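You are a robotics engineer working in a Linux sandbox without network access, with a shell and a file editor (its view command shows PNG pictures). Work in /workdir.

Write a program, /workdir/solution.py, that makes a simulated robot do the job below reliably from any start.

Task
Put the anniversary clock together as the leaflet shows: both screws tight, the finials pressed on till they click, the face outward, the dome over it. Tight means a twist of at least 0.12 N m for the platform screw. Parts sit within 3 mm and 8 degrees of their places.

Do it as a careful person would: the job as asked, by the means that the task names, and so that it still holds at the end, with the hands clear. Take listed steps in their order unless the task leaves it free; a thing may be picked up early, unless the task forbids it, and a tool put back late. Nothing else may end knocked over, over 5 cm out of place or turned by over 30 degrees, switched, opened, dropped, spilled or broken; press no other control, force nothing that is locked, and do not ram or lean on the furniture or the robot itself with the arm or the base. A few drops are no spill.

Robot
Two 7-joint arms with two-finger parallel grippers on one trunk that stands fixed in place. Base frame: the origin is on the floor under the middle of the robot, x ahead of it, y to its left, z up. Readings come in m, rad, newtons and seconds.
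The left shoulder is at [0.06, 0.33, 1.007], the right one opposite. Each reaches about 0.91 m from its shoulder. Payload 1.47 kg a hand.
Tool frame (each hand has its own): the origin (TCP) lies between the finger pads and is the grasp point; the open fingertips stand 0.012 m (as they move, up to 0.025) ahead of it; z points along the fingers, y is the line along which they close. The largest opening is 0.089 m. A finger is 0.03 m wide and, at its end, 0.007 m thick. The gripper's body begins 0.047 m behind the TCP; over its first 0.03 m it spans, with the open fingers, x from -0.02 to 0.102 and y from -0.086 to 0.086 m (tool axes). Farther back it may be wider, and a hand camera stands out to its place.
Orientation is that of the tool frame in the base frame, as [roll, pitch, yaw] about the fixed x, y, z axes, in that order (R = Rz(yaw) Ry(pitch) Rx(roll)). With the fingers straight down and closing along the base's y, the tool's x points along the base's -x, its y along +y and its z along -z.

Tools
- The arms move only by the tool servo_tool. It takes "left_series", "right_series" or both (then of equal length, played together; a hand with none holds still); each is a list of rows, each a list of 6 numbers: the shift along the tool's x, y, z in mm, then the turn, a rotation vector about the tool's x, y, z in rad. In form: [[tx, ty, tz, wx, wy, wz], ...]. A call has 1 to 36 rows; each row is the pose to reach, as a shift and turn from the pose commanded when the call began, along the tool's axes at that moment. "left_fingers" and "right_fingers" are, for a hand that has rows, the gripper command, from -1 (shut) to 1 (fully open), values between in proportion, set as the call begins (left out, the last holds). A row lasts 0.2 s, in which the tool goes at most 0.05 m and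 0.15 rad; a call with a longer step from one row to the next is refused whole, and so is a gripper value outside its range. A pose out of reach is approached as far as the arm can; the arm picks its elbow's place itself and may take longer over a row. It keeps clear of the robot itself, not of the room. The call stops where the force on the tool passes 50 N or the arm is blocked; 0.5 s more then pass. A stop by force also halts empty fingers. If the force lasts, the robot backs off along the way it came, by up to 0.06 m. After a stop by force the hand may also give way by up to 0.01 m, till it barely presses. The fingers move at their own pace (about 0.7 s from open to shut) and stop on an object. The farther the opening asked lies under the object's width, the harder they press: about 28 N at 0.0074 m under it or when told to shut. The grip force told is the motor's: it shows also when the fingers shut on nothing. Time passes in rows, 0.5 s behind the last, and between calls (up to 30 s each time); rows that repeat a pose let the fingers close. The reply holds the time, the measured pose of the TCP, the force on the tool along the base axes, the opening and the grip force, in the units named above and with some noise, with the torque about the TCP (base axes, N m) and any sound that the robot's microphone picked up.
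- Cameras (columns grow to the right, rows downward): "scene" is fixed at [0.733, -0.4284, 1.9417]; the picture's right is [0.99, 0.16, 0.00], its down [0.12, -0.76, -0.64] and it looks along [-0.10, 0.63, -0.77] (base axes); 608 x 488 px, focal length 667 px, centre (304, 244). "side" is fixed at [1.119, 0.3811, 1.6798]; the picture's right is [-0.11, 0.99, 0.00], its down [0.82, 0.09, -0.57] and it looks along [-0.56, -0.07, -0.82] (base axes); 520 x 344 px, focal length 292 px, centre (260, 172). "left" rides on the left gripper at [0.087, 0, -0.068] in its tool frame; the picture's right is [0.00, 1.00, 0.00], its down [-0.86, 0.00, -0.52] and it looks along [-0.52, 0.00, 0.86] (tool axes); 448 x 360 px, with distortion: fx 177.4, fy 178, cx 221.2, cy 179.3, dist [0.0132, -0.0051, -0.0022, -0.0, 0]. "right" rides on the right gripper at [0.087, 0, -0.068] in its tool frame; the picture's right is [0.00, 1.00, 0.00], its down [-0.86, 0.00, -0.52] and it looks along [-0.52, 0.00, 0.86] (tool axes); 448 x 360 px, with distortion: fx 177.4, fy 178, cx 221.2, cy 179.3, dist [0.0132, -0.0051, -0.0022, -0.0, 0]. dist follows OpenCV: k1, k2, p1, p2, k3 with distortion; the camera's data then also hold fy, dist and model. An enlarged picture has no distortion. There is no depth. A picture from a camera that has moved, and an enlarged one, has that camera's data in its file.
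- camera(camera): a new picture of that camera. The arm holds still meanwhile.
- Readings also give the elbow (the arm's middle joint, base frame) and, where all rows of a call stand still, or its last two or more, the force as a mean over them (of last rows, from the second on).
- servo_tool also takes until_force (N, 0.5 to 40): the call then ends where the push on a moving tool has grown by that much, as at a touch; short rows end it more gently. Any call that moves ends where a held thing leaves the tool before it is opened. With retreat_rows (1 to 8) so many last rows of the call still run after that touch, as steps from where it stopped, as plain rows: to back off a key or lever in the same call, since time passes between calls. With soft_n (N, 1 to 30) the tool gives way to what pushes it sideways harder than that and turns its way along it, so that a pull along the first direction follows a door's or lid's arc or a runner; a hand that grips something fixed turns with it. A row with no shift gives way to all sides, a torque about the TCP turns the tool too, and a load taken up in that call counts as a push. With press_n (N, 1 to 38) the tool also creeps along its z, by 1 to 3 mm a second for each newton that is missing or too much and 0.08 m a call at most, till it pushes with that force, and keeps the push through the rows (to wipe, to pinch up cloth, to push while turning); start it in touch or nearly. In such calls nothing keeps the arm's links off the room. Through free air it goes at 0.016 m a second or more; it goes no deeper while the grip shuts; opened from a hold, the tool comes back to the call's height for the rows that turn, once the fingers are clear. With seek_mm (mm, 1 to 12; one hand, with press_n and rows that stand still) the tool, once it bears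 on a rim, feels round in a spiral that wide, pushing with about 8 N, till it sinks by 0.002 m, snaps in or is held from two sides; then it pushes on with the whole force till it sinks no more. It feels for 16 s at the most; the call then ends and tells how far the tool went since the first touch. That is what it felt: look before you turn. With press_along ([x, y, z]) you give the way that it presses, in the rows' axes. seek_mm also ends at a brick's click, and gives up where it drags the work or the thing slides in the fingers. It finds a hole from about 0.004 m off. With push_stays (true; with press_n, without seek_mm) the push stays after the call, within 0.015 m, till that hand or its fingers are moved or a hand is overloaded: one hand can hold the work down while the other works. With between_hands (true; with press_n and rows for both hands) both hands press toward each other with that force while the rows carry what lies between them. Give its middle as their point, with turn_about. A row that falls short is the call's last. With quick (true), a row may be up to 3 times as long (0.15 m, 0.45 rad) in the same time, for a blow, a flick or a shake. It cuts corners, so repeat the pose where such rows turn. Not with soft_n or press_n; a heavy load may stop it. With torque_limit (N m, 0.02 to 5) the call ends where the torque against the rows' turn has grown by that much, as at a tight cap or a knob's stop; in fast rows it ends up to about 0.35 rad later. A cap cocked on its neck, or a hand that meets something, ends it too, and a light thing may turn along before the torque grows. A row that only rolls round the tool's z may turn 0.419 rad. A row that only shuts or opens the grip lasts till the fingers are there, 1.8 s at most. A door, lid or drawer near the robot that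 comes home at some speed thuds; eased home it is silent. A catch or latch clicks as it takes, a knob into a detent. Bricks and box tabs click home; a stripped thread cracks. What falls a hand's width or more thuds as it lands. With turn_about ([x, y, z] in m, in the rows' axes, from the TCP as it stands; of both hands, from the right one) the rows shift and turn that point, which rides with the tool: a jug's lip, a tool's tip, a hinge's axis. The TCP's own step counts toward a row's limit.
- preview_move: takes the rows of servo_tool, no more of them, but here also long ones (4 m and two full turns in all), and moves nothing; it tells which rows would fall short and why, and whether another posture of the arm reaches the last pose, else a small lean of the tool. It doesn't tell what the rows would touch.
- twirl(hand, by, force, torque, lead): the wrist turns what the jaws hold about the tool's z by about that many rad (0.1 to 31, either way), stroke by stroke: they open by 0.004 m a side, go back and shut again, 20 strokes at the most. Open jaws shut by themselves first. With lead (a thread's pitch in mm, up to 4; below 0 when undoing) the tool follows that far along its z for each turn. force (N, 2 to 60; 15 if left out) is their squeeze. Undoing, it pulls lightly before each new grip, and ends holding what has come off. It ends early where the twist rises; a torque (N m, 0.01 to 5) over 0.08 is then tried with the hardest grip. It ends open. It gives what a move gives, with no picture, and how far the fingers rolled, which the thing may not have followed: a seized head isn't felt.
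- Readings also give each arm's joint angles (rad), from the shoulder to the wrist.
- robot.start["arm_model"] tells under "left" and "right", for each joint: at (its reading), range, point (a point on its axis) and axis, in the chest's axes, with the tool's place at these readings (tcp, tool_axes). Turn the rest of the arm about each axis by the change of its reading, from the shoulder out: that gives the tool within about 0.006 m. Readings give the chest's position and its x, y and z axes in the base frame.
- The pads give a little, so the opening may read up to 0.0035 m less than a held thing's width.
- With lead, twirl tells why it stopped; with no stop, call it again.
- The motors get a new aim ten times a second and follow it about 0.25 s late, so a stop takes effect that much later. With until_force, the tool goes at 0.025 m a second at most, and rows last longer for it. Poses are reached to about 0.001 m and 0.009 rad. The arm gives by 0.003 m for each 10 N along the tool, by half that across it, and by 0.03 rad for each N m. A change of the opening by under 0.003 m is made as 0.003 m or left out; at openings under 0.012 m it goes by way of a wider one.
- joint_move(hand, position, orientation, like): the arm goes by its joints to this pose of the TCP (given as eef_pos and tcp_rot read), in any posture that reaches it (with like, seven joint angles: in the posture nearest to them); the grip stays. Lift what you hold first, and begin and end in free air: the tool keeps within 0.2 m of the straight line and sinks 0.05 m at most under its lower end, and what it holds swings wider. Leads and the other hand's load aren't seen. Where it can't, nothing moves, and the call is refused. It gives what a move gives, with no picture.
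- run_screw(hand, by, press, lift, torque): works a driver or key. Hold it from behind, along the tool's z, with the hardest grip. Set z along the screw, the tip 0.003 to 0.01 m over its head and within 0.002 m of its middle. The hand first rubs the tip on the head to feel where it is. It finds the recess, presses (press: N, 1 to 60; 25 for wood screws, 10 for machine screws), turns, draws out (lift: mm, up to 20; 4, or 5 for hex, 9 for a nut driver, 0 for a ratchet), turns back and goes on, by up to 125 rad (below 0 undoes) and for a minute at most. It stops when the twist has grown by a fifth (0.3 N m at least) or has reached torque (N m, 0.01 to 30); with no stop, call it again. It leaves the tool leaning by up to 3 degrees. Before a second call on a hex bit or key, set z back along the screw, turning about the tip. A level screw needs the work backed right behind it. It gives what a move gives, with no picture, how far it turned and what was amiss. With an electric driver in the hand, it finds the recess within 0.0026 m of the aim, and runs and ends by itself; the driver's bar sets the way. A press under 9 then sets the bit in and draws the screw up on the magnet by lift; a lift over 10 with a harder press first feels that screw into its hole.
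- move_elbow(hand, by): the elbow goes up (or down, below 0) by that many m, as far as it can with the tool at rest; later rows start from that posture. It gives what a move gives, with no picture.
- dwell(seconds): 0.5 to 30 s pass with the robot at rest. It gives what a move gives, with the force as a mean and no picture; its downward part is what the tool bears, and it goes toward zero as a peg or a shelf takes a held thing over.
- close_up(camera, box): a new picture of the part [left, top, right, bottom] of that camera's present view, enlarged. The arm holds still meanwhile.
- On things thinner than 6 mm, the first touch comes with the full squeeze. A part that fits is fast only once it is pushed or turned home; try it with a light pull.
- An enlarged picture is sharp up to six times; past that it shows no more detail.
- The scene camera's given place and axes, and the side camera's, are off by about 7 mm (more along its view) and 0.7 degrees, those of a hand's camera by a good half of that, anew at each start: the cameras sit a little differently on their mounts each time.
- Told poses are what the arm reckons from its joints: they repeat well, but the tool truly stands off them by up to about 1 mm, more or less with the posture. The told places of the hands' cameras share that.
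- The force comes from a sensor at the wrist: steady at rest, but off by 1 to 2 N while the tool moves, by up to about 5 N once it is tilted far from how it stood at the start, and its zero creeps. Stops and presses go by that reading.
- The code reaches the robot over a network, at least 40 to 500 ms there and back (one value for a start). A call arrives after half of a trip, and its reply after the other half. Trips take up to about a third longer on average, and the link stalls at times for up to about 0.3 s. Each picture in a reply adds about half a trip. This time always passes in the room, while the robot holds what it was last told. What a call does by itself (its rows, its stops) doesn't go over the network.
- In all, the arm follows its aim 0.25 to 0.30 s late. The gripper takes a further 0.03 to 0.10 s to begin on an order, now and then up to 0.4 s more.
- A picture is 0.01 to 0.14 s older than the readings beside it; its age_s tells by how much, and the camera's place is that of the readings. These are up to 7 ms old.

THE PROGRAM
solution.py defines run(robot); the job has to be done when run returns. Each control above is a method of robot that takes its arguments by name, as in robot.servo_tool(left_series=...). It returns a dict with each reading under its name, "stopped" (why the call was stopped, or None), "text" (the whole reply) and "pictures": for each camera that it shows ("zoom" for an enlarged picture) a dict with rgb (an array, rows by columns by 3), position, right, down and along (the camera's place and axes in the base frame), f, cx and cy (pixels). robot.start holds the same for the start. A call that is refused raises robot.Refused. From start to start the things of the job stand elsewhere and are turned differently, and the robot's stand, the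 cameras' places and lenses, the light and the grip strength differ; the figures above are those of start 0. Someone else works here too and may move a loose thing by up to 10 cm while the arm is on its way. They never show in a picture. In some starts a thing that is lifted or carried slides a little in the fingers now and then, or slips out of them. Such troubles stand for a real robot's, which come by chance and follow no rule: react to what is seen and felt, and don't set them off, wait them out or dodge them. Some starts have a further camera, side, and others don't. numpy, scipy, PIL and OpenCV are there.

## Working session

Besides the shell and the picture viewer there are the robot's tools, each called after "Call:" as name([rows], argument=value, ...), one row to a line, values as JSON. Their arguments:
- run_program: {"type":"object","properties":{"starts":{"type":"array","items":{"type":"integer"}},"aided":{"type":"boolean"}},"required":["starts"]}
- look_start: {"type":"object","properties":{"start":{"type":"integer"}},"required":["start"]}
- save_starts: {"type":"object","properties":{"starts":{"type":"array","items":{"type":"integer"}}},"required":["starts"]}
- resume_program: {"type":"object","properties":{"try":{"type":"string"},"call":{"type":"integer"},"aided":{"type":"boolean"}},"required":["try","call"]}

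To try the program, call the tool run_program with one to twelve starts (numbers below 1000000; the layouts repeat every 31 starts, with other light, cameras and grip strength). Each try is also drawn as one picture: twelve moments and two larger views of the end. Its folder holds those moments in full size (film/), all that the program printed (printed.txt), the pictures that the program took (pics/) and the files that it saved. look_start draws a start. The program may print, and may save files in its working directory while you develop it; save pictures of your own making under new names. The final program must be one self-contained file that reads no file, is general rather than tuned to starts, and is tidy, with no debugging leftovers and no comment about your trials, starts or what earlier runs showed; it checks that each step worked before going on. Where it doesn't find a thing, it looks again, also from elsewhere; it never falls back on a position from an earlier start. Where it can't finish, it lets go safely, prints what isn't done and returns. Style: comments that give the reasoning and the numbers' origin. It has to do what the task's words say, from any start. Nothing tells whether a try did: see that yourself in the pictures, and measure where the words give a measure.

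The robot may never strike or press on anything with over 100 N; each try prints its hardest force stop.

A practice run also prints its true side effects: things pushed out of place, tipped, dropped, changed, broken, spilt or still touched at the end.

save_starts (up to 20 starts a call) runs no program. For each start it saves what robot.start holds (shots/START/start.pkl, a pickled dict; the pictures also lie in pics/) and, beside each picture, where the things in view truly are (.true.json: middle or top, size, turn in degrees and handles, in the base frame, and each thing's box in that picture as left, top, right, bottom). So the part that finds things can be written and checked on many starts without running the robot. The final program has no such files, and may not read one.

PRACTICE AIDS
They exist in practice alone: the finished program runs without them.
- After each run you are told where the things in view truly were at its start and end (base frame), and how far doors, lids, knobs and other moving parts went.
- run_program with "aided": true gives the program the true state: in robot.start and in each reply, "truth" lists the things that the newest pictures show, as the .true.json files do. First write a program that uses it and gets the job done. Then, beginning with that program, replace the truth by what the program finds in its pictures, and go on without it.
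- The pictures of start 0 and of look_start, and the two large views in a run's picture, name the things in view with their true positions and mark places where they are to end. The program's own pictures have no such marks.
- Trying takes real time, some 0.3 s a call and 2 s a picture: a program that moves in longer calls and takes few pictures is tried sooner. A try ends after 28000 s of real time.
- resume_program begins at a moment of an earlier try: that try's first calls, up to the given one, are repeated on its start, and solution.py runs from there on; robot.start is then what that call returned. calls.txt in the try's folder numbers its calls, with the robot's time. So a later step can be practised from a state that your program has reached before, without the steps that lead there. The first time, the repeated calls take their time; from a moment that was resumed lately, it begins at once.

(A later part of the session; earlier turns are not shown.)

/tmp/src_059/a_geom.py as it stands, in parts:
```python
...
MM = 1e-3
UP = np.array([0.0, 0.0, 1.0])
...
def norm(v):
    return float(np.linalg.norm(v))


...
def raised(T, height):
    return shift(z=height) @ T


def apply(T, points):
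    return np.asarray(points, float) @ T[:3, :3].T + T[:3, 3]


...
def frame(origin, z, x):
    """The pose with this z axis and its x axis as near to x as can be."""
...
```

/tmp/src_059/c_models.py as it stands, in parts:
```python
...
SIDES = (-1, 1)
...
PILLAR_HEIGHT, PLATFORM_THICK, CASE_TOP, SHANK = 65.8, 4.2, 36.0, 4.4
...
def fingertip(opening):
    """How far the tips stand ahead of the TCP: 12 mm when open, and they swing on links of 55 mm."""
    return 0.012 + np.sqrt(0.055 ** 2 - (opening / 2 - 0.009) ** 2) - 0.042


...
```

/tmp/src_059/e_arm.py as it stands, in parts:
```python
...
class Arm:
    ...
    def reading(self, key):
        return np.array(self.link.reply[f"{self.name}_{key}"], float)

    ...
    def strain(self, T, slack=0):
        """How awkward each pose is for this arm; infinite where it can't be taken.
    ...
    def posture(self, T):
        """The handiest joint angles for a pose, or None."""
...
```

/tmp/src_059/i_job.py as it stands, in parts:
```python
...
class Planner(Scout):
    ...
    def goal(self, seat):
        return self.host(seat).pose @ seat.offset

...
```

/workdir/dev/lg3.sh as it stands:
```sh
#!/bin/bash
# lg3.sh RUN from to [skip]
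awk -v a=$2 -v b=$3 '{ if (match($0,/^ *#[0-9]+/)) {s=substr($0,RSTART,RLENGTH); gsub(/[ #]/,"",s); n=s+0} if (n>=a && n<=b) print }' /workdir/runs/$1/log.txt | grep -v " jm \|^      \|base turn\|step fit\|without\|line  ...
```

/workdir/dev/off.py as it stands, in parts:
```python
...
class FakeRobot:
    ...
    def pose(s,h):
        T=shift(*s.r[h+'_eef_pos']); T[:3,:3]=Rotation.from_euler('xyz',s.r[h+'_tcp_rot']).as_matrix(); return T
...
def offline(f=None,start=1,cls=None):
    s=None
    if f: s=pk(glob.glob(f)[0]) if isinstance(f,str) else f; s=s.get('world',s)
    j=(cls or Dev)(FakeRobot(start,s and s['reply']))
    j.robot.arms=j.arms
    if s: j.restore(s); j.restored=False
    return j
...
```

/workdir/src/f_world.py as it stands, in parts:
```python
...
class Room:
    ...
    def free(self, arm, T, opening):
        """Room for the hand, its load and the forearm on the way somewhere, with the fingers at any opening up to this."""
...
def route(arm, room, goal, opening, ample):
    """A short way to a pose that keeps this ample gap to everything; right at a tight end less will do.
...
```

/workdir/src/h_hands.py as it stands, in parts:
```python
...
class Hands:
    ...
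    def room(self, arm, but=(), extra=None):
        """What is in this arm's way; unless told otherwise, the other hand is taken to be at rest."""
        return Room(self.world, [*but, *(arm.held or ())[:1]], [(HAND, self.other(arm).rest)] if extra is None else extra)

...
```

```bash
cd /workdir; cat src/i_job.py | tail -n +401
```

```text
    def sight_mark(self, arm, seat):
        """By how much a seat's pin, its rod's end or the screw in that is off its believed place; None if it doesn't show."""
        solid, guess = FINIAL_PIN if seat.kind.name == "finial" else SCREW if seat.snug else ROD_END, self.goal(seat)
        view = self.glimpse(arm, apply(guess, solid.middle), 0.015)
        prior = belief([0.002, 0.002, 1e-5, 1e-4, 1e-4, 1e-4])
        pose, share = max((fit(solid, shift(x, y) @ guess, [view], prior, reach=1.5 * MM)
                           for x in (0, -0.002, 0.002) for y in (0, -0.002, 0.002)), key=lambda fitted: fitted[1])
        # The flatter the view, the more an error in the height passes for one along the line of sight.
        off, sight = (pose - guess)[:3, 3], unit(view.pose[:3, 3] - guess[:3, 3])
        off -= sight * [1, 1, 0] * (off @ sight) / (1 + 14 * sight[2] ** 2)
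        self.note("mark", Thing(solid, guess), pose, [view], share, off * 1000, sight[2])
        return off if share > 0.5 else None

    def aim_at(self, arm, seats):
        """Correct the clock's place by a close look at one rod or pin, and its turn too by a look at both rods."""
        offs = [self.sight_mark(arm, seat) for seat in seats]
        if any(off is None for off in offs):
            raise Trouble(f"the {seats[0].kind.name}'s place is not where it was")
        across = (self.goal(seats[-1]) - self.goal(seats[0]))[:3, 3]
        yaw = np.cross(across, offs[-1] - offs[0])[2] / (2 * ROD * MM) ** 2
        self.world.shift_with_load(self.base, shift(*np.mean(offs, axis=0)) @ self.base.pose @ turn(z=yaw))

    def sight_rods(self):
        """With an empty hand right over the clock, both rods show between the fingers."""
        top = apply(self.base.pose, [0, 0, ROD_TOP * MM + 0.04])
        arm, T = min(((arm, frame(top, -UP, s * self.base.pose[:3, 0])) for arm in self.arms for s in SIDES),
                     key=lambda pair: pair[0].strain(pair[1], 1) + norm(pair[0].pose[:3, 3] - top))
        self.travel(arm, T, opening=FULL_OPENING)
        self.measure_host(arm, self.screws[0])
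        self.aim_at(arm, self.screws)

    def line_up(self, arm, goal):
        """Come straight down to a pose. The joints stick by up to 0.7 mm, but hardly sideways after such a move."""
        thing, pose = arm.held
        ends = apply(pose, [(s * ROD * MM * (thing.solid is PLATFORM), 0, 0) for s in SIDES])
        for patience in (0.25, 0.3, 0.35, 0.45, 0.6):
            self.move(arm, raised(goal, 0.008), goal, step=0.008)
            off = apply(arm.pose, ends) - apply(goal, ends)
            self.note("line up", off[0] * 1000)
            if lengths(off[:, :2]).max() < patience * MM:
                break

    def insert(self, arm, seat):
        thing, name, spin = arm.held[0], seat.kind.name, inv(raised(self.goal(seat), seat.release)) @ arm.plan.put

        def tool(height):
            return shift(*nudge[:2], height) @ self.goal(seat) @ spin @ inv(arm.held[1])

        nudge = np.zeros(3)
        self.travel(arm, tool(seat.clear + 0.025), tool(seat.clear + 0.012))
        self.link.sounds = ""
        if name == "dome":    # lower down, it hides the base
            self.in_hand(arm)
            self.measure_host(arm, seat)
            self.line_up(arm, tool(seat.clear + 0.003))
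            self.move(arm, tool(seat.entry + 0.012), step=5 * MM, until_force=5)
        # Holes and pins have about 0.6 mm of play; after two misses, places that far aside are tried all round.
        for nudge in [nudge, nudge] + [0.7 * MM * level(k * np.pi / 3) for k in (0, 3, 1, 4, 2, 5)]:
            self.in_hand(arm)
            if name != "dome":
                self.measure_host(arm, seat)
            if name in ("screw", "finial"):
                self.aim_at(arm, [seat])
            self.line_up(arm, tool(seat.entry + 0.003))
            self.feel_hold(arm)
            if (self.stand if name == "screw" else self.lower)(arm, seat, tool):
                break
            self.move(arm, raised(arm.aim, seat.entry + 0.012 - self.short_by(arm, tool)), step=0.008)
        else:
            self.move(arm, tool(seat.clear + 0.025), step=0.015)
            raise Trouble(f"the {name} does not go onto its place")
        self.let_go(arm)
        thing.pose, thing.host, seat.thing = self.goal(seat) @ spin, self.host(seat), thing
        seat.snug = name == "finial" and self.link.clicked
        if name != "screw":
            self.confirm(arm, seat)

    @staticmethod
    def short_by(arm, tool):
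        return arm.pose[2, 3] - tool(0)[2, 3]

    def lower(self, arm, seat, tool):
        """Down onto the seat: gently, then firmly enough for a chamfer to guide the part, then feeling round.

        A part that is well on its pin or in its socket counts as put on: let go, it finds its own way down,
        while lifting it again would pull out what it is stuck on.
        """
        well_on, touched, unloaded = max(seat.entry - 0.004, 1.5 * MM) + seat.catch, False, arm.reading("force")[2]
        for force in (4, 9):
            poses = [arm.aim]
            for height, step in ((seat.entry - 0.004, 1.2 * MM), (0.002, 5 * MM), (-0.004 - 0.0003 * force, MM)):
                if height < self.short_by(arm, tool) - MM:
                    poses += between(poses[-1], tool(height), step)
            touched = bool(arm.play(poses[1:], until_force=force)) or touched
            self.note("lowered", touched, (arm.pose[:3, 3] - tool(0)[:3, 3]) * 1000, arm.reading("force"))
            # After a touch the arm gives way a little, so a seated part reads up to 1.5 mm high.
            if self.short_by(arm, tool) < min(well_on, 2.2 * MM + seat.catch):
                return touched
            if seat.kind.name == "platform":    # a firm push on one end would only tilt it between the pads
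                return self.swirl(arm, seat, tool, unloaded)
        if self.short_by(arm, tool) > well_on:
            why = arm.play([arm.aim] * 2, press_n=8, seek_mm=2, press_along=[float(v) for v in -arm.pose[2, :3]])
            self.note("sought", why, (arm.pose[:3, 3] - tool(0)[:3, 3]) * 1000, arm.reading("force"))
        # Farther aside than the seek goes, it has slid down beside its pin.
        return self.short_by(arm, tool) < well_on and norm((arm.pose - tool(0))[:2, 3]) < 3 * MM

    def swirl(self, arm, seat, tool, unloaded):
        """The platform has to meet both rods at once. Under a light push it is led round and turned to and fro."""
        seated = max(seat.entry / 2, self.short_by(arm, tool) - 0.85 * seat.entry)
        for radius in (0.6, 1.0, 1.4, 1.0):
            middle = raised(tool(0) @ arm.held[1], self.short_by(arm, tool))
            poses = [shift(*radius * MM * level(way)) @ middle @ turn(z=0.014 * radius * np.sin(2.5 * way)) @ inv(arm.held[1])
                     for way in np.linspace(0, 4 * np.pi, 24)]
            arm.play(poses, press_n=max(unloaded + 3, 1), press_along=[float(v) for v in -arm.pose[2, :3]])
            self.note("swirled", radius, (arm.pose[:3, 3] - tool(0)[:3, 3]) * 1000, arm.reading("force"), unloaded)
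            if self.short_by(arm, tool) < seated:
                return True
        return False

    def press_home(self, seat):
        """Press on the finial's point with the end of a finger, harder and harder, till it clicks."""
        point = np.array([0, 0, FINIAL.high[2]])
        grips = [Grip(shift(*point) @ turn(y=np.pi + lean) @ shift(0, s * FINGER_END, -fingertip(0)), point, 0, 8 * abs(lean))
                 for lean in (0, 0.1, -0.1, 0.2, -0.2) for s in SIDES]
        plan = cheapest(best_plan(None, Stances(arm, self.room(arm, [seat.thing]), grips, self.goal(seat) @ ROUND, 0.012, 0))
                        for arm in self.arms)
        if not plan.arm:
            raise Trouble("no hand reaches the finial")
        arm, spin = plan.arm, inv(self.goal(seat)) @ plan.put

        def tool(height):
            return raised(self.goal(seat) @ spin @ plan.grip.pose, height)

        self.travel(arm, tool(0.02), tool(0.012), opening=0)
        self.measure_host(arm, seat)
        self.move(arm, tool(0.012), tool(0.008), step=0.004)
        self.link.sounds = ""
        arm.go(tool(-0.003), step=MM, until_force=2)
        self.note("touched", plan.cost, (arm.pose[:3, 3] - tool(0)[:3, 3]) * 1000, arm.reading("force"), arm.opening)
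        # Under load the arm gives sideways too, which would cock the finial on its pin; so each step steers back.
        end, pushed = apply(inv(plan.grip.pose), point), np.zeros(3)
        first = apply(arm.pose, end)
        for k in range(1, 30):
            drift = apply(arm.pose, end) - first
            if self.link.clicked or arm.reading("force")[2] > 43 or norm(drift) > 4 * MM:
                break
            step = np.r_[pushed[:2] / (k + 1) - drift[:2], -0.7 * MM]
            arm.nudge(step)
            pushed += step
            self.note("pressed", pushed * 1000, (apply(arm.pose, end) - first) * 1000, arm.reading("force"))
        arm.nudge(0.002 * UP - pushed)
        self.move(arm, raised(arm.aim, 0.025), step=0.008)
        seat.snug = self.link.clicked
        self.confirm(arm, seat)

    def confirm(self, arm, seat):
        """See that the part has come to sit in its place; if not, it counts as loose again."""
        thing, views = seat.thing, []
        for prior in (belief([0.001, 0.001, 0.001, 0.02, 0.02, 0.03]), FREE, FREE):
            views.append(self.look(arm, thing.middle, thing.solid.radius, views) if views
                         else self.snap(arm, thing.middle, thing.solid.radius + 0.008))
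            pose, share = self.refit(thing, views, prior, 2 * MM)
            off, tilt = norm(apply(pose, thing.solid.middle) - thing.middle), angle(pose[:3, 2], thing.pose[:3, 2])
            self.note("confirm", thing, pose, views[-1:], share, to_row(inv(thing.pose) @ pose) * 1000)
            if thing.solid is DOME:    # its height hardly shows from above, but was felt
                off = norm((pose - thing.pose)[:2, 3])
            if share > 0.4 and off < 2.2 * MM and (tilt < 0.06 or thing.solid is WEIGHT) and (
                    thing.solid is not PLATFORM or all(self.sight_mark(arm, screw) is not None for screw in self.screws)):
                return
        thing.pose, thing.host, seat.thing = pose, None, None
        if share < 0.4:
            raise Trouble(f"the {seat.kind.name} has not stayed in its place")

    # ------------------------------------------------------------ the screws

    def stand(self, arm, seat, tool):
        """Stand the screw in the mouth of its rod; it goes in by a millimetre or so, and must then be turned."""
        touched = arm.go(tool(-0.001), step=0.8 * MM, until_force=3)
        self.note("stood", bool(touched), (arm.pose[:3, 3] - tool(0)[:3, 3]) * 1000, arm.reading("force"))
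        return touched and self.short_by(arm, tool) < SHANK * MM + 1.2 * MM

    def run_down(self, seat):
        """Turn the screw with the fingertips till its flange meets the platform."""
        top, along = apply(self.goal(seat), [0, 0, SHANK * MM]), self.goal(seat)[:3, 0]
        arm, T = min(((arm, frame(top, -UP, s * along)) for arm in self.arms for s in SIDES),
                     key=lambda pair: pair[0].strain(raised(pair[1], 0.04), 1) + norm(pair[0].pose[:3, 3] - top))

        def tool(height, opening):
            return raised(T, height + fingertip(opening))

        # The head's straight flank is only 2 mm high, so the tips first feel for the platform beside it.
        self.travel(arm, tool(0.03, 0.018), tool(0.012, 0.018), opening=0.018)
        self.move(arm, tool(0.004, 0.018), step=0.004)
        why = arm.go(tool(-0.003, 0.018), step=0.8 * MM, until_force=2)
        floor = (arm.pose[:3, 3] - tool(0, arm.opening)[:3, 3])[2]
        self.note("platform at", bool(why), floor * 1000, arm.opening, arm.reading("force"))
        self.move(arm, tool(floor + 0.01, 0.009), tool(floor + 0.0034, 0.009), step=0.004)
        arm.grip(0)
        self.note("head", arm.opening, (arm.pose[:3, 3] - tool(floor, arm.opening)[:3, 3]) * 1000, arm.reading("force"))
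        if abs(arm.opening - 0.009) > 1.5 * MM:
            seat.thing.host = seat.thing = None
            raise Trouble("the screw does not stand in its hole")
        # Tips that are too low ride up on the flange, but too high ones slip over the head; so each turn starts low.
        for turns, height in enumerate(np.maximum(2.9 - 0.8 * np.arange(8), 0.2) * MM):
            arm.grip(0.015)
            self.move(arm, shift(*(tool(floor + height, 0.009) - arm.aim)[:3, 3]) @ arm.aim)
            why = arm.use("twirl", hand=arm.name, by=2 * np.pi, lead=0.8, force=20, torque=0.05)
            self.note("twirled", why, arm.opening, (arm.pose[:3, 3] - tool(floor, 0.009)[:3, 3]) * 1000, arm.twist(arm.pose))
            seat.snug = "twist" in (why or "") and turns > 1    # it takes about four; an early stop is only a snag
            if seat.snug:
                break
        arm.grip(0.018)
        self.move(arm, raised(arm.aim, 0.01), raised(arm.aim, 0.04), step=0.015)

    def tighten(self):
        plan = self.take(self.loose(KINDS["screwdriver"]), lambda arms, things: self.driver_plan(arms, things[0]))
        loose = [seat for seat in self.screws if not seat.tight]
        for seat, start in zip(loose, plan.poses[-len(loose):]):
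            self.drive(plan.arm, seat, start)
        self.put_back(plan.arm)

    def stowed(self):
        home = self.world.boards[1].pose @ self.cradle
        return any(norm(driver.middle - apply(home, driver.solid.middle)) < 0.015
                   and angle(driver.pose[:3, 2], home[:3, 2]) < 0.25 for driver in self.loose(KINDS["screwdriver"]))

    def stow(self):
        plan = self.take(self.loose(KINDS["screwdriver"]), lambda arms, things: self.stowing_plan(arms, things[0]))
        self.set_down(plan.arm, plan.put)

    @staticmethod
    def load_on_tip(arm):
        """Force and torque at the driver's tip in the tool's axes, in which the sensor's bias stays the same."""
        force, torque = (arm.reading(key) @ arm.pose[:3, :3] for key in ("force", "ft_torque"))
        return np.r_[force, torque - np.cross(arm.held[1][:3, 3], force)]

    def feel_length(self, arm, seat, tool):
        """One camera doesn't tell how far the tip stands out; a touch on the platform beside the screw does."""
        beside = shift(*0.35 * (self.base.pose - self.goal(seat))[:2, 3]) @ tool((SHANK * MM - SCREW.high[2]))
        self.move(arm, raised(beside, 0.016), raised(beside, 0.007), step=0.008)
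        unloaded = arm.reading("force")[2]
        if not arm.go(raised(beside, -0.007), step=MM, until_force=2):
            raise Trouble("the driver's tip does not meet the platform")
        arm.play([arm.aim] * 6, press_n=max(unloaded + 3, 1), press_along=[float(v) for v in -arm.pose[2, :3]])
        longer = (arm.pose - beside)[2, 3]
        self.note("length", longer * 1000, arm.reading("force"), unloaded)
        arm.held = arm.held[0], arm.held[1] @ shift(z=-longer)
        self.move(arm, raised(arm.aim, 0.016), step=0.006)

    def drive(self, arm, seat, start):
        spin = inv(raised(self.goal(seat), 0.006)) @ start

        def tool(height):
            return raised(self.goal(seat) @ spin @ inv(arm.held[1]), SCREW.high[2] + height)

        self.travel(arm, tool(0.03), tool(0.012))
        self.sight_blade(arm)
        self.measure_host(arm, seat)
        self.feel_length(arm, seat, tool)
        for _ in range(10):    # one stroke will do, unless the fingers have left the screw a turn or two short
            for _ in range(2):
                self.move(arm, tool(0.012))
                self.sight_blade(arm)
            self.aim_at(arm, [seat])
            self.line_up(arm, tool(0.003))
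            self.link.call("dwell", seconds=1)
            zero = self.load_on_tip(arm)
            arm.go(tool(-0.006), step=MM, until_force=3)
            seat.tight = self.stroke(arm, apply(self.goal(seat), [0, 0, SCREW.high[2]]), zero)
            self.move(arm, raised(arm.aim, 0.006), raised(arm.aim, 0.016), step=0.004)
            if seat.tight:
                return
        raise Trouble("the screw does not get tight")

    def stroke(self, arm, head, zero):
        """Press the tip on the head and turn. Within a quarter turn its wings drop in; then the twist must rise."""
        tip, axis = arm.held[1][:3, 3], arm.held[1][:3, 2]
        unloaded, steps, twist, turned = (arm.pose[:3, :3] @ zero[:3])[2], [], 0.0, 0.0

        def bear(press, step=0.0, aside=0.0):
            """Under load the arm gives sideways, which would swing the driver between the pads; so each step steers back."""
            steps.append(aside - 0.8 * (apply(arm.pose, tip) - head) * [1, 1, 0])
            row = np.r_[steps[-1] @ arm.pose[:3, :3] / MM, -step * axis]
            arm.use("servo_tool", **{f"{arm.name}_series": [(row * k / 3).tolist() for k in (1, 2, 3)]},
                    press_n=max(unloaded + press, 1), press_along=(-axis).tolist(), turn_about=tip.tolist(), push_stays=True)
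            self.note("stroke", (apply(arm.pose, tip) - head) * 1000, self.load_on_tip(arm)[:3] - zero[:3], (self.load_on_tip(arm) - zero)[3:] @ axis)

        def on_head():
            off = apply(arm.pose, tip) - head
            return norm(off[:2]) < 3.5 * MM and off[2] > -6 * MM

        for press in (3, 6, 9):
            if on_head():
                bear(press)
        while twist < TIGHT and on_head() and turned < (Strokes.STEPS - 0.5) * 2 * np.pi / len(ROUND):
            step = 0.13 if twist < 0.12 else 0.07
            bear(9, step)
            twist, turned = (self.load_on_tip(arm) - zero)[3:] @ axis, turned + step
        # The steering is undone along with the load, or the tip would drag the clock aside as it comes out.
        tight, steered = twist >= TIGHT and on_head(), sum(steps)
        for press in (6, 3, 1):
            bear(press, aside=-steered / 4)
        return tight


class Job(Fitter):
    TRIES = 9    # for each step; a part may need three carries even when nothing goes wrong

    def undone(self):
        """What is still to do, in the leaflet's order: (words, action)."""
        for name, like in itertools.groupby(self.seats, lambda seat: seat.kind.name):
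            like = list(like)
            free = [seat for seat in like if not seat.thing]
            for number, seat in enumerate(like, 1):
                if seat.thing and not seat.snug and name == "screw":
                    yield f"run down screw {number}", functools.partial(self.run_down, seat)
                if seat.thing and not seat.snug and name == "finial":
                    yield f"press finial {number} home", functools.partial(self.press_home, seat)
            if free:
                yield f"fit the {name} ({len(free)} to go)", functools.partial(self.bring, free)
            if name == "screw" and not all(screw.tight for screw in self.screws):
                yield "tighten the screws", self.tighten
        if self.cradle is not None and not self.stowed():
            yield "put the screwdriver back", self.stow

    def work(self):
        """After any trouble the hands are freed and the table is surveyed anew; if it goes on, from other sides."""
        tries, troubles = collections.Counter(), 0
        for words, action in iter(lambda: next(self.undone(), None), None):
            tries[words] += 1
            if tries[words] > self.TRIES:
                return
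            self.note("step", words)
            self.latest = None
            try:
                if not self.world:
                    self.glance()
                if any(arm.held for arm in self.arms):
                    raise Trouble("a hand is not free")
                if not self.surveyed:
                    self.survey(afresh=troubles > 1)
                    self.surveyed = True
                action()
                troubles = 0
            except Trouble as trouble:
                print(f"While trying to {words}: {trouble}.")
                troubles, self.surveyed = troubles + 1, False
                if isinstance(trouble, Stuck) and self.latest:    # next time, rather with another lean of the hand
                    for grip in self.latest.thing.kind.grips:
                        grip.cost += 0.7 * (angle(grip.pose[:3, 2], self.latest.grip.pose[:3, 2]) < 0.1)
                if self.world:
                    self.free_hands()

    def finish(self):
        if self.world:
            self.free_hands()
            for arm in self.arms:
                with contextlib.suppress(Trouble):
                    self.park(arm)
        left = [words for words, _ in self.undone()]
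        print("Not done: " + "; ".join(left) + "." if left else "The clock is put together.")


def run(robot):
    job = Job(robot)
    try:
        job.work()
    finally:
        job.finish()
```

```bash
cd /workdir; cat dev/t14.py; cat dev/off.py; cat dev/dbg.py; cat dev/build.py; cat /tmp/b2.py
```

```text
# screws found in saved surveys against where they were later gripped
exec(open('/workdir/dev/off.py').read())
import re,sys,time
VERBOSE=0
cases=[]
for r in sorted(glob.glob('/workdir/runs/05[789]_start*')):
    fs=sorted(glob.glob(r+'/n*_pan0.pkl'))
    if fs: cases.append((r,os.path.basename(fs[0])[:5]))
cases+=[('/workdir/runs/059_start35',n) for n in('n0590','n0844')]+[('/workdir/runs/059_start38',n) for n in('n0510','n0697','n0803')]+[('/workdir/runs/058_start3',n) for n in('n0777','n0969')]+[('/workdir/runs/059_start36',n) for n in('n0268','n0645')]
good={}
for r in glob.glob('/workdir/runs/05[4-9]_start*'):
    st=int(re.search(r'start(\d+)',r).group(1))%31
    for m in re.finditer(r'examine screw \[(.*?)\] tilt \S+ (\S+)',open(r+'/log.txt').read()):
        if float(m.group(2))>.6: good.setdefault(st,[]).append(np.array(m.group(1).split(),float)*MM)
KINDS['screw'].count=9
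for r,n in cases[int(sys.argv[1])::int(sys.argv[2])]:
    st=int(re.search(r'start(\d+)',r).group(1))%31
    fs=sorted(glob.glob('%s/%s_pan*.pkl'%(r,n)))[:6]; j=offline(pk(fs[0]),st)
    j.world.parts=[t for t in j.world.parts if t.host or t.solid is not SCREW]; t0=time.time()
    j.take_stock([saved_view(j,f) for f in fs])
    print(r[14:].replace('start',''),n,'other',sum(t.solid is not SCREW for t in j.world.parts),'on',sum(t.solid is SCREW and bool(t.host) for t in j.world.parts),*['%s%.2f'%('+' if any(norm(t.middle-g)<.007 for g in good.get(st,[])) else 'F(%d,%d)'%tuple(t.middle[:2]*1000),t.share) for t in j.loose(KINDS['screw'])],'%.0fs'%(time.time()-t0),flush=True)
OFFLINE=1
exec(open('/workdir/dev/tools.py').read()); load(); exec(open('/workdir/dev/dbg.py').read().replace('def overlay','def overlay2').replace('overlay(v','overlay2(v'))
class FakeRobot:
    """goes wherever it is told; no contacts"""
    Refused=RuntimeError
    def __init__(s,start=1,reply=None):
        s.start=pk('/workdir/shots/%d/start.pkl'%start); s.start.update(reply or {}); s.n=0; s.r={k:v for k,v in s.start.items() if k!='pictures'}; s.r['stopped']=None; s.rows=0
    def pose(s,h):
        T=shift(*s.r[h+'_eef_pos']); T[:3,:3]=Rotation.from_euler('xyz',s.r[h+'_tcp_rot']).as_matrix(); return T
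    def servo_tool(s,**a):
        s.n+=1; s.r=dict(s.r)
        for h in HANDS:
            if h+'_series' in a:
                rows=np.array(a[h+'_series']); assert 1<=len(rows)<=36; s.rows+=len(rows); P=[np.eye(4)]+[from_row(r*[MM,MM,MM,1,1,1]) for r in rows]
                for A,B in zip(P,P[1:]): d=to_row(inv(A)@B); assert norm(d[:3])<.05 and norm(d[3:])<.15,d
                T=s.pose(h)@P[-1]; s.r[h+'_eef_pos']=T[:3,3]; s.r[h+'_tcp_rot']=Rotation.from_matrix(T[:3,:3]).as_euler('xyz')
                arm=s.arms[HANDS.index(h)]; q=np.array(s.r[h+'_joint angles']); T0=T@inv(P[-1])
                for X in P[1:]:
                    q=arm.solve(T0@X,q); assert q is not None,'row out of reach'
                s.r[h+'_joint angles']=q; s.r[h+'_elbow']=arm.chain(q)[1][3]
                if h+'_fingers' in a: s.r[h+'_gripper_width']=.0445*(1+a[h+'_fingers'])
        return s.r
    def joint_move(s,hand,position,orientation,like):
        s.n+=1; s.r=dict(s.r); s.r.update({hand+'_eef_pos':position,hand+'_tcp_rot':orientation,hand+'_joint angles':like,hand+'_elbow':s.arms[HANDS.index(hand)].chain(np.array(like))[1][3]}); return s.r
def offline(f=None,start=1,cls=None):
    s=None
    if f: s=pk(glob.glob(f)[0]) if isinstance(f,str) else f; s=s.get('world',s)
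    j=(cls or Dev)(FakeRobot(start,s and s['reply']))
    j.robot.arms=j.arms
    if s: j.restore(s); j.restored=False
    return j
def saved_view(j,f):
    d=pk(f); v=loadview(f,j.arms[HANDS.index(d['arm'])].eye); v.hidden_by=[(fingers(d['w']),v.tool)]; return v
import pickle, time, traceback
np.set_printoptions(suppress=True, linewidth=200, precision=2)
NAMES={'clock base':'base','pendulum':'pendulum','pendulum weight':'weight','pillar':'pillar','platform':'platform','clock movement':'movement','clock face':'face','clear dome':'dome','platform screw':'screw','finial':'finial','stubby screwdriver':'screwdriver'}
def overlay(view,items,others=()):
    im=view.rgb[:,:,::-1].copy()
    for solid,T in items:
        pl,n,wi,wo=outline(view,solid,T,others,4)
        for p,w in zip(view.project(apply(T,pl)),wi):
            cv2.circle(im,(int(round(p[0]*16)),int(round(p[1]*16))),8,(255,0,255) if w==BRASS else (0,0,255),-1,cv2.LINE_AA,4)
    return im
LOG=open('log.txt','a') if not globals().get('OFFLINE') else None
def log(*a):
    if LOG: print(*a,file=LOG,flush=True)
    elif globals().get('VERBOSE',1): print(*a)
QL=[]
class Counted:
    def __init__(s,r): s.r=r; s.n=globals().get('CALL0',0); s.start=r.start; s.Refused=r.Refused; s.truth=r.start.get('truth'); s.last=r.start
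    def __getattr__(s,k):
        f=getattr(s.r,k)
        def g(**a):
            s.n+=1
            try: out=f(**a)
            except s.Refused as e:
                h=a.get('hand','left'); log('   #%d REFUSED'%s.n,k,e,np.array(a.get('like',0)),'from',s.last[h+'_joint angles'],np.array(a.get('position',0)),'other',s.last[HANDS[h=='left']+'_eef_pos']); raise
            if out.get('truth'): s.truth=out['truth']
            if k=='joint_move':
                h=a['hand']; d=np.array(out[h+'_joint angles'])-a['like']; log('   #%d jm'%s.n,h,'dt %.1f'%(out['t']-s.last['t']),'dq %.2f'%np.abs(np.array(a['like'])-s.last[h+'_joint angles']).max(),'dp %.2f'%norm(np.array(a['position'])-s.last[h+'_eef_pos']),'miss %.2f %.1f'%(norm(d),1000*norm(np.array(a['position'])-out[h+'_eef_pos'])),np.array(a['like']).round(1),out['stopped'] or '',out.get('heard') or '')
            elif k not in('close_up','servo_tool','camera','dwell'): log('   #%d'%s.n,k,a,'->',{q:v for q,v in out.items() if not q.startswith(('left','right','chest','text','pictures','truth'))})
            elif out.get('heard') or (out.get('stopped') and 'until_force' not in a): log('   #%d'%s.n,k,'heard',out.get('heard'),'stopped',out.get('stopped'))
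            if any('out of reach' in q for q in out) or 'blocked' in str(out.get('stopped')):
                h=a.get('hand') or ('left' if 'left_series' in a else 'right')
                log('   #%d SHORT'%s.n,h,'pos',out[h+'_eef_pos'],'rot',out[h+'_tcp_rot'],'q',out[h+'_joint angles'],'elbow',out[h+'_elbow'],'rows',len(a.get(h+'_series',[])),np.round(a.get(h+'_series',[[0]])[-1],2),'from',s.last[h+'_eef_pos'],s.last[h+'_tcp_rot'],s.last[h+'_joint angles'])
            if k in('servo_tool','joint_move','twirl','move_elbow'):
                h=a.get('hand') or ('left' if 'left_series' in a else 'right')
                QL.append((s.n,h,k,a.get(h+'_series'),*[[r[h+'_'+x] for x in('eef_pos','tcp_rot','joint angles','elbow')] for r in(s.last,out)]))
                if len(QL)%20==0: pickle.dump(QL,open('q.pkl','wb'))
            if 'left_eef_pos' in out: s.last=out
            return out
        return g
class Noting:
    def dump(self,f,v,**k): pickle.dump(dict(rgb=v.rgb,f=v.f,c=v.centre,told=v.told,off=v.eye.offset,red=v.eye.table_red,arm=[x.name for x in self.arms if x.eye is v.eye][0],w=[x.opening for x in self.arms if x.eye is v.eye][0],world=self.state(),**k),open(f+'.pkl','wb'))
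    def note(self,tag,*a):
        if tag=='survey':
            for k,v in enumerate(a[0]):
                cv2.imwrite('n%04d_pan%d.jpg'%(self.robot.n,k),overlay(v,[t.placed for t in self.world.things]))
                if globals().get('KEEP'): self.dump('n%04d_pan%d'%(self.robot.n,k),v)
            a=['table %.4f'%self.world.table]+['\n      %s %s t%.0f'%(p.kind.name,(p.middle*1000).round(0),np.degrees(angle(p.pose[:3,2],UP))) for p in self.world.parts if not p.host]
        if tag=='step' and self.base and LOG: self.save(''.join(c for c in a[0].replace('fit the','').replace('to go','') if c.isalnum()))
        if len(a)>=3 and isinstance(a[0],Thing):
            th,T,views=a[:3]; nm=th.kind.name if th.kind else 'bit'
            others=self.world.near(th.middle,th.solid.radius+.06,[th]+[x.held[0] for x in self.arms if x.held]) if th.kind else ()
            for k,v in enumerate(views):
                f='n%04d_%s_%s%d'%(self.robot.n,tag.replace(' ',''),nm,k)
                cv2.imwrite(f+'.jpg',overlay(v,[(th.solid,T)],others))
                if globals().get('KEEP'): self.dump(f,v,T=T,T0=th.pose,name=nm,held=[(x.held[0].kind.name,x.held[1]) for x in self.arms if x.held])
            a=(nm,(apply(T,th.solid.middle)*1000).round(1),'tilt %.1f'%np.degrees(angle(T[:3,2],UP)))+a[3:]
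        log('#%d t=%.0f'%(self.robot.n,self.link.reply['t']),tag,*[round(float(x),4) if isinstance(x,float) else x for x in a])
    def free_hands(self):
        import sys
        if sys.exc_info()[1]: log('TROUBLE',sys.exc_info()[1],[f.name for f in traceback.extract_tb(sys.exc_info()[2])]); self.ntroubles=getattr(self,'ntroubles',0)+1
        super().free_hands()
        if getattr(self,'ntroubles',0)>=globals().get('MAXT',99): self.TRIES=0
    def state(self):
        P=self.world.parts; W=self.world
        return dict(n=self.robot.n,table=W.table,top=W.top,boards=[b.pose for b in W.boards],scenery=[b.pose for b in W.scenery],parts=[(p.kind.name,p.pose,P.index(p.host) if p.host else None) for p in P],
          seats=[(P.index(s.thing) if s.thing else None,s.snug,s.tight) for s in self.seats],cradle=self.cradle,eyes=[(a.eye.offset,a.eye.table_red) for a in self.arms],
          lens={h:{k:self.lens[h][k] for k in('f','cx','cy')} for h in HANDS},arm_model=self.robot.start['arm_model'],reply={k:v for k,v in self.link.reply.items() if k not in('pictures','text','truth','arm_model')})
    def save(self,name): pickle.dump(self.state(),open('s%04d_%s.pkl'%(self.robot.n,name),'wb'))
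    def restore(self,s):
        W=self.world=World(s['table']); W.top=s['top']; W.boards=[Thing(b,T) for b,T in zip((LEFT_BOARD,RIGHT_BOARD),s['boards'])]; W.scenery=[Thing(LEAFLET,T) for T in s['scenery']]
        P=W.parts=[part(n,T) for n,T,h in s['parts']]
        for p,(n,T,h) in zip(P,s['parts']): p.host=None if h is None else P[h]
        for q,(i,a,b) in zip(self.seats,s['seats']): q.thing=None if i is None else P[i]; q.snug,q.tight=a,b
        self.base=next(p for p in P if p.kind.name=='base'); self.cradle=s['cradle']; self.vantages={k:[] for k in range(3)}
        for a,(o,g) in zip(self.arms,s['eyes']): a.eye.offset,a.eye.table_red=o,g
        self.restored=True; self.settle_in()
    def survey(self,afresh=False):
        if getattr(self,'restored',False): self.restored=False
        else: super().survey(afresh)
class Dev(Noting,Job): pass
def begin(cls,robot):
    r=Counted(robot); s=min(map(pickle.loads,STATE),key=lambda s:sum(norm(np.array(s['reply'][h+'_eef_pos'])-robot.start[h+'_eef_pos']) for h in HANDS)) if 'STATE' in globals() else None
    if s: r.n=globals().get("CALL0",s["n"]); r.start=dict(r.start); r.start['arm_model']=s['arm_model']; r.start['pictures']={h:dict(s['lens'][h],rgb=np.zeros((360,448,3),np.uint8)) for h in HANDS}
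    j=cls(r); j.seats=[q for q in j.seats if q.kind.name not in globals().get('SKIP',())]
    if s: j.restore(s)
    return j
def run(robot):
    t0=time.time(); j=begin(Dev,robot)
    try: j.work()
    except Exception: print(traceback.format_exc()[-200:]); log(traceback.format_exc())
    try: j.finish()
    except Exception: log(traceback.format_exc())
    pickle.dump(QL,open('q.pkl','wb')); print('calls',j.robot.n,'t %.0f real %.0f'%(j.link.reply['t'],time.time()-t0))
import glob,sys,pickle,base64
src=''.join(open(f).read() for f in sorted(glob.glob('/workdir/src/*.py'))).rstrip()+'\n'
for f in sys.argv[1:]:
    if f.endswith('.pkl'): src+='\nimport pickle,base64\nSTATE=globals().get("STATE",[])+[base64.b64decode(%r)]\n'%base64.b64encode(open(f,'rb').read())
    elif '=' in f: src+='\n'+f+'\n'
    else: src+='\n\n'+open(f).read()
compile(src,'solution.py','exec'); open('/workdir/solution.py','w').write(src); print(len(src.splitlines()),'lines')
exec(open('/workdir/dev/off.py').read())
j=offline('/workdir/runs/059_start43/s0602*',12)
for a in j.arms: print(a.name,a.pose[:3,3],a.pose[:3,2],a.joints if hasattr(a,'joints') else '')
import traceback
try: j.run_down(j.screws[1])
except Exception: print(traceback.format_exc()[-600:])
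```

```bash
cd /workdir; sed -n 150,400p src/f_world.py
```

```text
        x, y, _ = apply(inv(T), points).T
        y = y[np.abs(x) < FINGER_HALF * MM]
        width = round(np.ptp(y), 3)
        T = T @ shift(0, (y.min() + y.max()) / 2, -fingertip(width))
        depth = min((apply(T, hand_corners(hand_boxes(width)))[:, 2].min() - floor - 0.8 * MM) / np.cos(lean), 6 * MM)
        if depth > 0 and width < 0.07:
            yield Grip(inv(thing.pose) @ T @ shift(z=depth), place, width,
                       4 + abs(lean) + (offset / 16) ** 2 + 30 * width, rough=True)


class Thing:
    def __init__(self, solid, pose, kind=None, share=1.0):
        self.solid, self.pose, self.kind = solid, pose, kind
        self.share = share  # of its outline that was borne out when it was found; zero once its place is in doubt
        self.host = None    # what it is fitted on

    @property
    def middle(self):
        return apply(self.pose, self.solid.middle)

    @property
    def placed(self):
        return self.solid, self.pose


def part(name, pose, share=1.0):
    return Thing(KINDS[name].solid, pose, KINDS[name], share)


# ---------------------------------------------------------------- what stands where, and the room left for a hand

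class World:
    def __init__(self, table):
        self.table, self.boards, self.scenery, self.parts = table, [], [], []
        self.top = None     # outline of the table's top
        self.unseen = 0.0   # up to this height (base frame) there may be things not yet found

    def doubt(self):
        """Till the next survey, ways lead over the top of the leaflet, which is the tallest thing."""
        self.unseen = self.table + LEAFLET.high[2] + 0.02

    @property
    def centre(self):
        """Midway between the boards, with x from the left one to the right one."""
        left, right = (b.pose[:3, 3] for b in self.boards)
        return frame((left + right) / 2, UP, right - left)

    @property
    def things(self):
        return self.boards + self.scenery + self.parts

    def ground(self, points):
        """Height of the table or board under each point."""
        points = np.asarray(points, float)
        z = np.full(points.shape[:-1], self.table)
        for b in self.boards:
            on = (np.abs(apply(inv(b.pose), points)[..., :2]) < b.solid.high[:2]).all(-1)
            z = np.where(on, self.table + BOARD_THICK, z)
        return z

    def floors(self, point):
        """The heights at which a part about this point may stand: a board's edge may be near, or a holder's flat top."""
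        heights = set(self.ground(point + 0.008 * spins(8)[:, :3, 0]))
        for b in self.boards:
            place = apply(inv(b.pose), point)[:2]
            for piece in b.solid.pieces:
                low, high = piece.points.min(0), piece.points.max(0)
                if piece.stuff == WOOD and (high - low)[:2].min() > 0.015 and ((low[:2] < place) & (place < high[:2])).all():
                    heights.add(b.pose[2, 3] + high[2])
        return heights

    def shift_with_load(self, thing, pose):
        """Give a thing a new pose, and take along what is fitted on it."""
        for other in self.parts:
            if other.host is thing:
                self.shift_with_load(other, pose @ inv(thing.pose) @ other.pose)
        thing.pose = pose

    def near(self, point, radius, but=()):
        """(solid, pose) of the things about a point, to be drawn with one that is being fitted."""
        return [t.placed for t in self.things if t not in but and norm(t.middle - point) < radius + t.solid.radius]

    def sunk(self, thing, pose):
        """How deep a part at this pose would stick in the ground, or a small one in a holder."""
        points = apply(pose, thing.solid.points)
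        depth = (self.ground(points + 0.004 * spins(4)[:, None, :3, 0]).min(0) - points[:, 2]).max()
        for b in self.boards if thing.solid in (SCREW, WEIGHT) else ():
            depth = max(depth, *(-piece.distance(apply(inv(b.pose), points)).min() for piece in b.solid.pieces))
        return depth


class Room:
    """The world's obstacles as points: all of them near the fingers, one in 10 mm for the rest of the hand."""

    def __init__(self, world, but=(), extra=()):
        self.world, self.to_centre, self.half_width = world, inv(world.centre), 0.61
        clouds = [apply(T, solid.cloud) for solid, T in [t.placed for t in world.things if t not in but] + list(extra)]
        self.fine = np.vstack(clouds + [np.zeros((1, 3))])
        self.coarse = np.asfortranarray(thinned(self.fine, 0.01), np.float32)
        self.tree, self.coarse_tree = (cKDTree(points, balanced_tree=False) for points in (self.fine, self.coarse))

    def pierced(self, tools, boxes):
        """A quick test of many poses at once: whether something lies right within the hand."""
        probes = boxes.mean(1)[:, None] + np.diff(boxes, axis=1) * np.outer([-0.5, 0, 0.5], [0, 0, 1])
        radii = np.repeat(np.diff(boxes, axis=1).min((1, 2)) / 2, 3)
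        probes[..., 2] = np.clip(probes[..., 2], boxes[:, :1, 2] + radii[::3, None], boxes[:, 1:, 2] - radii[::3, None])
        probes = np.vstack([*probes, *probes * [1, -1, 1]])
        points = tools[:, None, :3, 3] + np.einsum("kij,pj->kpi", tools[:, :3, :3], probes)
        return (self.coarse_tree.query(points, distance_upper_bound=radii.max())[0] < np.tile(radii, 2)).any(1)

    def gap(self, T, boxes, corners, exact=True):
        """Room between the hand and the things, and between the fingers and the ground.

        Only the fingers may come really close: the rest of the hand is known less well.
        """
        gaps = box_gaps(self.coarse, T, boxes) - 5 * MM
        if exact and gaps[:3].min() < 8 * MM:
            low, high = boxes[:3, 0].min(0), boxes[:3, 1].max(0)
            close = self.tree.query_ball_point(apply(T, [0, 0, (low[2] + high[2]) / 2]), np.hypot(high[1], 0.039) + 8 * MM)
            gaps[:3] = np.minimum(box_gaps(self.fine[close], T, boxes[:3], 1) - [0, 0, 1.5 * MM], 8 * MM)
        points = apply(T, corners)
        height = points[:, 2] - self.world.ground(points) - np.where(corners[:, 2] < -0.04, 6 * MM, 0)
        return min(gaps.min(), self.wall_gap(T, corners) + 0.015 * (not exact)), height.min()

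    def wall_gap(self, T, corners):
        """The table fills a recess 1.3 m wide; the forearm joins the wrist sideways, and needs more room."""
        aside = np.abs(apply(self.to_centre @ T, corners)[:, 0]) + np.where(corners[:, 2] < -0.2, 0.07, 0)
        return self.half_width - aside.max()

    def load_gap(self, solid, T):
        """Room round the bounding box of a thing that is carried."""
        box, lowest = np.array([[solid.low, solid.high]]) - solid.middle, apply(T, solid.points)
        return min(box_gaps(self.coarse, T @ shift(*solid.middle), box)[0] - 3 * MM,
                   (lowest[:, 2] - self.world.ground(lowest)).min())

    def free(self, arm, T, opening):
        """Room for the hand, its load and the forearm on the way somewhere, with the fingers at any opening up to this."""
        boxes, corners = hand_shape(round(opening, 3), round(min(opening, arm.opening), 3))
        gap = min(self.gap(T, boxes, corners, exact=False))
        if arm.held:
            gap = min(gap, self.load_gap(arm.held[0].solid, T @ arm.held[1]))
        wrist = arm.wrist(T)
        forearm = wrist + np.outer([0, 0.25, 0.5], arm.shoulder + 0.25 * UP - wrist)
        return min(gap, lengths(self.coarse[:, None] - forearm).min() - 0.06)

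    def elbow_gap(self, arm, elbow):
        return min(0.55 - abs(apply(self.to_centre, elbow)[0]), elbow[0] - arm.shoulder[0] + arm.rear)

    def suits(self, arm, T):
        """Whether the arm truly reaches a pose, with room for its elbow; strain is only a quick estimate."""
        joints = arm.posture(T)
        return joints is not None and self.elbow_gap(arm, arm.chain(joints)[1][3]) > -0.01


@functools.lru_cache(maxsize=256)
def hand_shape(opening, gap=None):
    boxes = hand_boxes(opening, gap)
    return boxes, hand_corners(boxes)


def route(arm, room, goal, opening, ample):
    """A short way to a pose that keeps this ample gap to everything; right at a tight end less will do.

    Rows never set the elbow right again, and can leave the wrist flipped over; so the hand only goes up and
    down by rows, and crosses by the joints into a posture of our choice.
    Returns the stations up, the postures across and the stations down; None if there is no way.
    """
    # A hand that starts far out to the side shows that there is room there.
    room.half_width -= min(room.wall_gap(arm.pose, hand_shape(round(opening, 3))[1]), 0)
    ends = (arm.pose, arm.reading("joint angles")), (goal, arm.posture(goal))
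    at_ends = [room.free(arm, T, opening) - 2 * MM for T, _ in ends]

    def lifted(T, height, back):
        out = T.copy()
        out[:3, 3] += back * unit((arm.shoulder - T[:3, 3]) * [1, 1, 0])
        out[2, 3] = max(out[2, 3], height)
        return out

    def follow(end, A, B, joints):
        for share in np.linspace(0, 1, int(norm(A[:3, 3] - B[:3, 3]) / 0.015 + 1.99))[1:]:
            T = A + (B - A) * share
            wanted = min(ample, at_ends[end] + 0.15 * norm((T - ends[end][0])[:2, 3]))
            if joints is not None:
                joints = arm.solve(T, joints) if room.free(arm, T, opening) > wanted else None
            if joints is None or not elbow_clear(joints):
                return None
            if (np.abs(joints) > np.maximum(np.abs(ends[end][1]), ELBOW_ASIDE) + 0.25)[[2, 4]].any():    # a roll runs away
                return None
        return joints

    def elbow_clear(joints):
        return room.elbow_gap(arm, arm.chain(joints)[1][3]) > min(room.elbow_gap(arm, arm.reading("elbow")), 0) - 0.02

    @functools.cache
    def leg(end, height, back):
        """From an end up to that height: straight up while the arm reaches, then back toward the shoulder."""
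        T, joints = ends[end]
        top = lifted(T, height, back)
        for share in (1, 0.6, 0.3, 0) if back else (1,):
            knee = lifted(T, T[2, 3] + share * (height - T[2, 3]), 0)
            reached = follow(end, knee, top, follow(end, T, knee, joints))
            if reached is not None:
                return [B for A, B in ((T, knee), (knee, top)) if not np.allclose(A, B)], reached
        return None

    def crossing(a, b, splits=2):
        """Postures that lead from a to b. The joints move evenly, so the tool sags on a long swing; that one is split."""
        A, B = arm.chain(a)[0], arm.chain(b)[0]
        n = int(norm(A[:3, 3] - B[:3, 3]) / 0.02 + np.abs(a - b).max() / 0.12) + 2
        for share in sorted(np.arange(1, n) / n, key=lambda share: abs(share - 0.5)):
            T = arm.chain(a + (b - a) * share)[0]
            # Well within what joint_move allows, so that it takes this plain way.
            if T[2, 3] < min(A[2, 3], B[2, 3]) - 0.03 or norm((T - A - (B - A) * share)[:3, 3]) > 0.12:
                T = arm.chain((a + b) / 2)[0]
                T[:3, 3] = (A + B)[:3, 3] / 2
                for middle in (arm.solve(T, (a + b) / 2, [0] * 6), arm.posture(T), (a + b) / 2) if splits else ():
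                    first = middle is not None and crossing(a, middle, splits - 1)
                    second = first and crossing(middle, b, splits - 1)
                    if second:
                        return first + second
                return None
            if not elbow_clear(a + (b - a) * share) or room.free(arm, T, opening) < ample or T[2, 3] < lowest:
                return None
        return [b]

    backs = 0, 0.04, 0.08, 0.14, 0.22
    for lowest in sorted({room.world.unseen, 0}, reverse=True):    # over all that may stand unseen, if the arm can
        low = max(min(T[2, 3] for T, _ in ends), lowest + 0.03)
        for _, height, back in sorted((rise + 1.2 * back, low + rise, back) for back in backs
                                      for rise in (0, 0.03, 0.06, 0.1, 0.14, 0.18, 0.23, 0.29, 0.36)):
            up, down = (next(filter(None, (leg(end, height, b) for b in backs if b >= back)), None) for end in (0, 1))
            postures = up and down and crossing(up[1], down[1])
            if postures:
                return up[0], postures, down[0][::-1][1:] + [goal] * bool(down[0])
    return None


# ---------------------------------------------------------------- choosing a grip

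def backed(T, way):
    """The tool's pose that much higher, as nearly as it can go without moving along its closing line."""
    return shift(*(way * unit(UP - T[:3, 1] * T[2, 1]))) @ T


def tightness(gap, ample, least):
    return np.inf if gap < least else 2.0 * max(1 - gap / ample, 0) ** 2


class Stances:
    """The ways for one arm to have a part at one of some poses, with each grip; coming and going straight up."""
```

```bash
cd /workdir; export OMP_NUM_THREADS=1 OPENBLAS_NUM_THREADS=1
cat > /tmp/b3.py <<'E'
exec(open('/workdir/dev/off.py').read())
j=offline('/workdir/runs/059_start43/s0602*',12)
for a in j.arms: print(a.name,a.pose[:3,3],a.pose[:3,2],a.reading('joint angles'),a.reading('elbow'),a.rest[:3,3],a.opening)
seat=j.screws[1]
top, along = apply(j.goal(seat), [0, 0, SHANK * MM]), j.goal(seat)[:3, 0]
print(top,along)
for arm in j.arms:
  for s in SIDES:
    T=frame(top,-UP,s*along); G=raised(T,.03+fingertip(.018)); room=j.room(arm)
    print(arm.name,s,arm.strain(raised(T,.04),1),norm(arm.pose[:3,3]-top),arm.posture(G),room.free(arm,G,.018),room.free(arm,arm.pose,.018),[bool(route(arm,j.room(arm),G,.018,g)) for g in(.012,.004)])
E
python /tmp/b3.py; python /tmp/b2.py | tail -12; W=150 dev/lg3.sh 059_start43 596 625
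```

```text
left [0.44 0.45 1.21] [ 0.  0. -1.] [-0.29 -0.16 -0.01  1.51 -0.    1.78 -0.  ] [0.07 0.33 1.31] [0.44 0.45 1.21] 0.0177
right [0.66 0.03 0.9 ] [ 0.  0. -1.] [ 0.53  0.95  0.03  0.81 -0.02  1.39 -0.04] [ 0.29 -0.19  1.14] [ 0.46 -0.37  1.21] 0.0163
[0.67 0.03 0.84] [ 0.32 -0.95 -0.  ]
left -1 0.37793172792690044 0.6015848903365105 [ 0.46  0.82 -0.    1.05  0.    1.26  2.35] 0.02 0.02 [True, True]
left 1 0.20535219555121073 0.6015848903365105 [ 0.46  0.82 -0.    1.05  0.    1.26 -0.79] 0.02 0.02 [True, True]
right -1 0.6123948601062786 0.06725606981299168 None 0.02 0.02 [False, False]
right 1 0.6469147063340335 0.06725606981299168 None 0.02 0.02 [False, False]
    try: j.run_down(j.screws[1])
         ~~~~~~~~~~^^^^^^^^^^^^^
  File "/workdir/src/i_job.py", line 593, in run_down
    self.travel(arm, tool(0.03, 0.018), tool(0.012, 0.018), opening=0.018)
    ~~~~~~~~~~~^^^^^^^^^^^^^^^^^^^^^^^^^^^^^^^^^^^^^^^^^^^^^^^^^^^^^^^^^^^
  File "/workdir/src/h_hands.py", line 48, in travel
    self.cross_over(arm, goal, *then, opening=opening)
    ~~~~~~~~~~~~~~~^^^^^^^^^^^^^^^^^^^^^^^^^^^^^^^^^^^
  File "/workdir/src/h_hands.py", line 30, in cross_over
    raise NoWay("no free way for the hand")
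NoWay: no free way for the hand

#596 host base [655.1 72.7 788.2] tilt 0.1 0.9421 [-1.19 -0.02 0.16 0.06 0.09 -0.01]
#598 mark bit [667.8 32.3 835.8] tilt 0.1 0.9344 [-0.53 -0.49 -0. ] 0.8225
#600 stood True [-0.27 -0.26 4.03] [ 0.8 0.4 -0.3]
#602 step run down screw 2
TROUBLE no free way for the hand 'run_down', 'travel', 'cross_over']
#604 step run down screw 2
```

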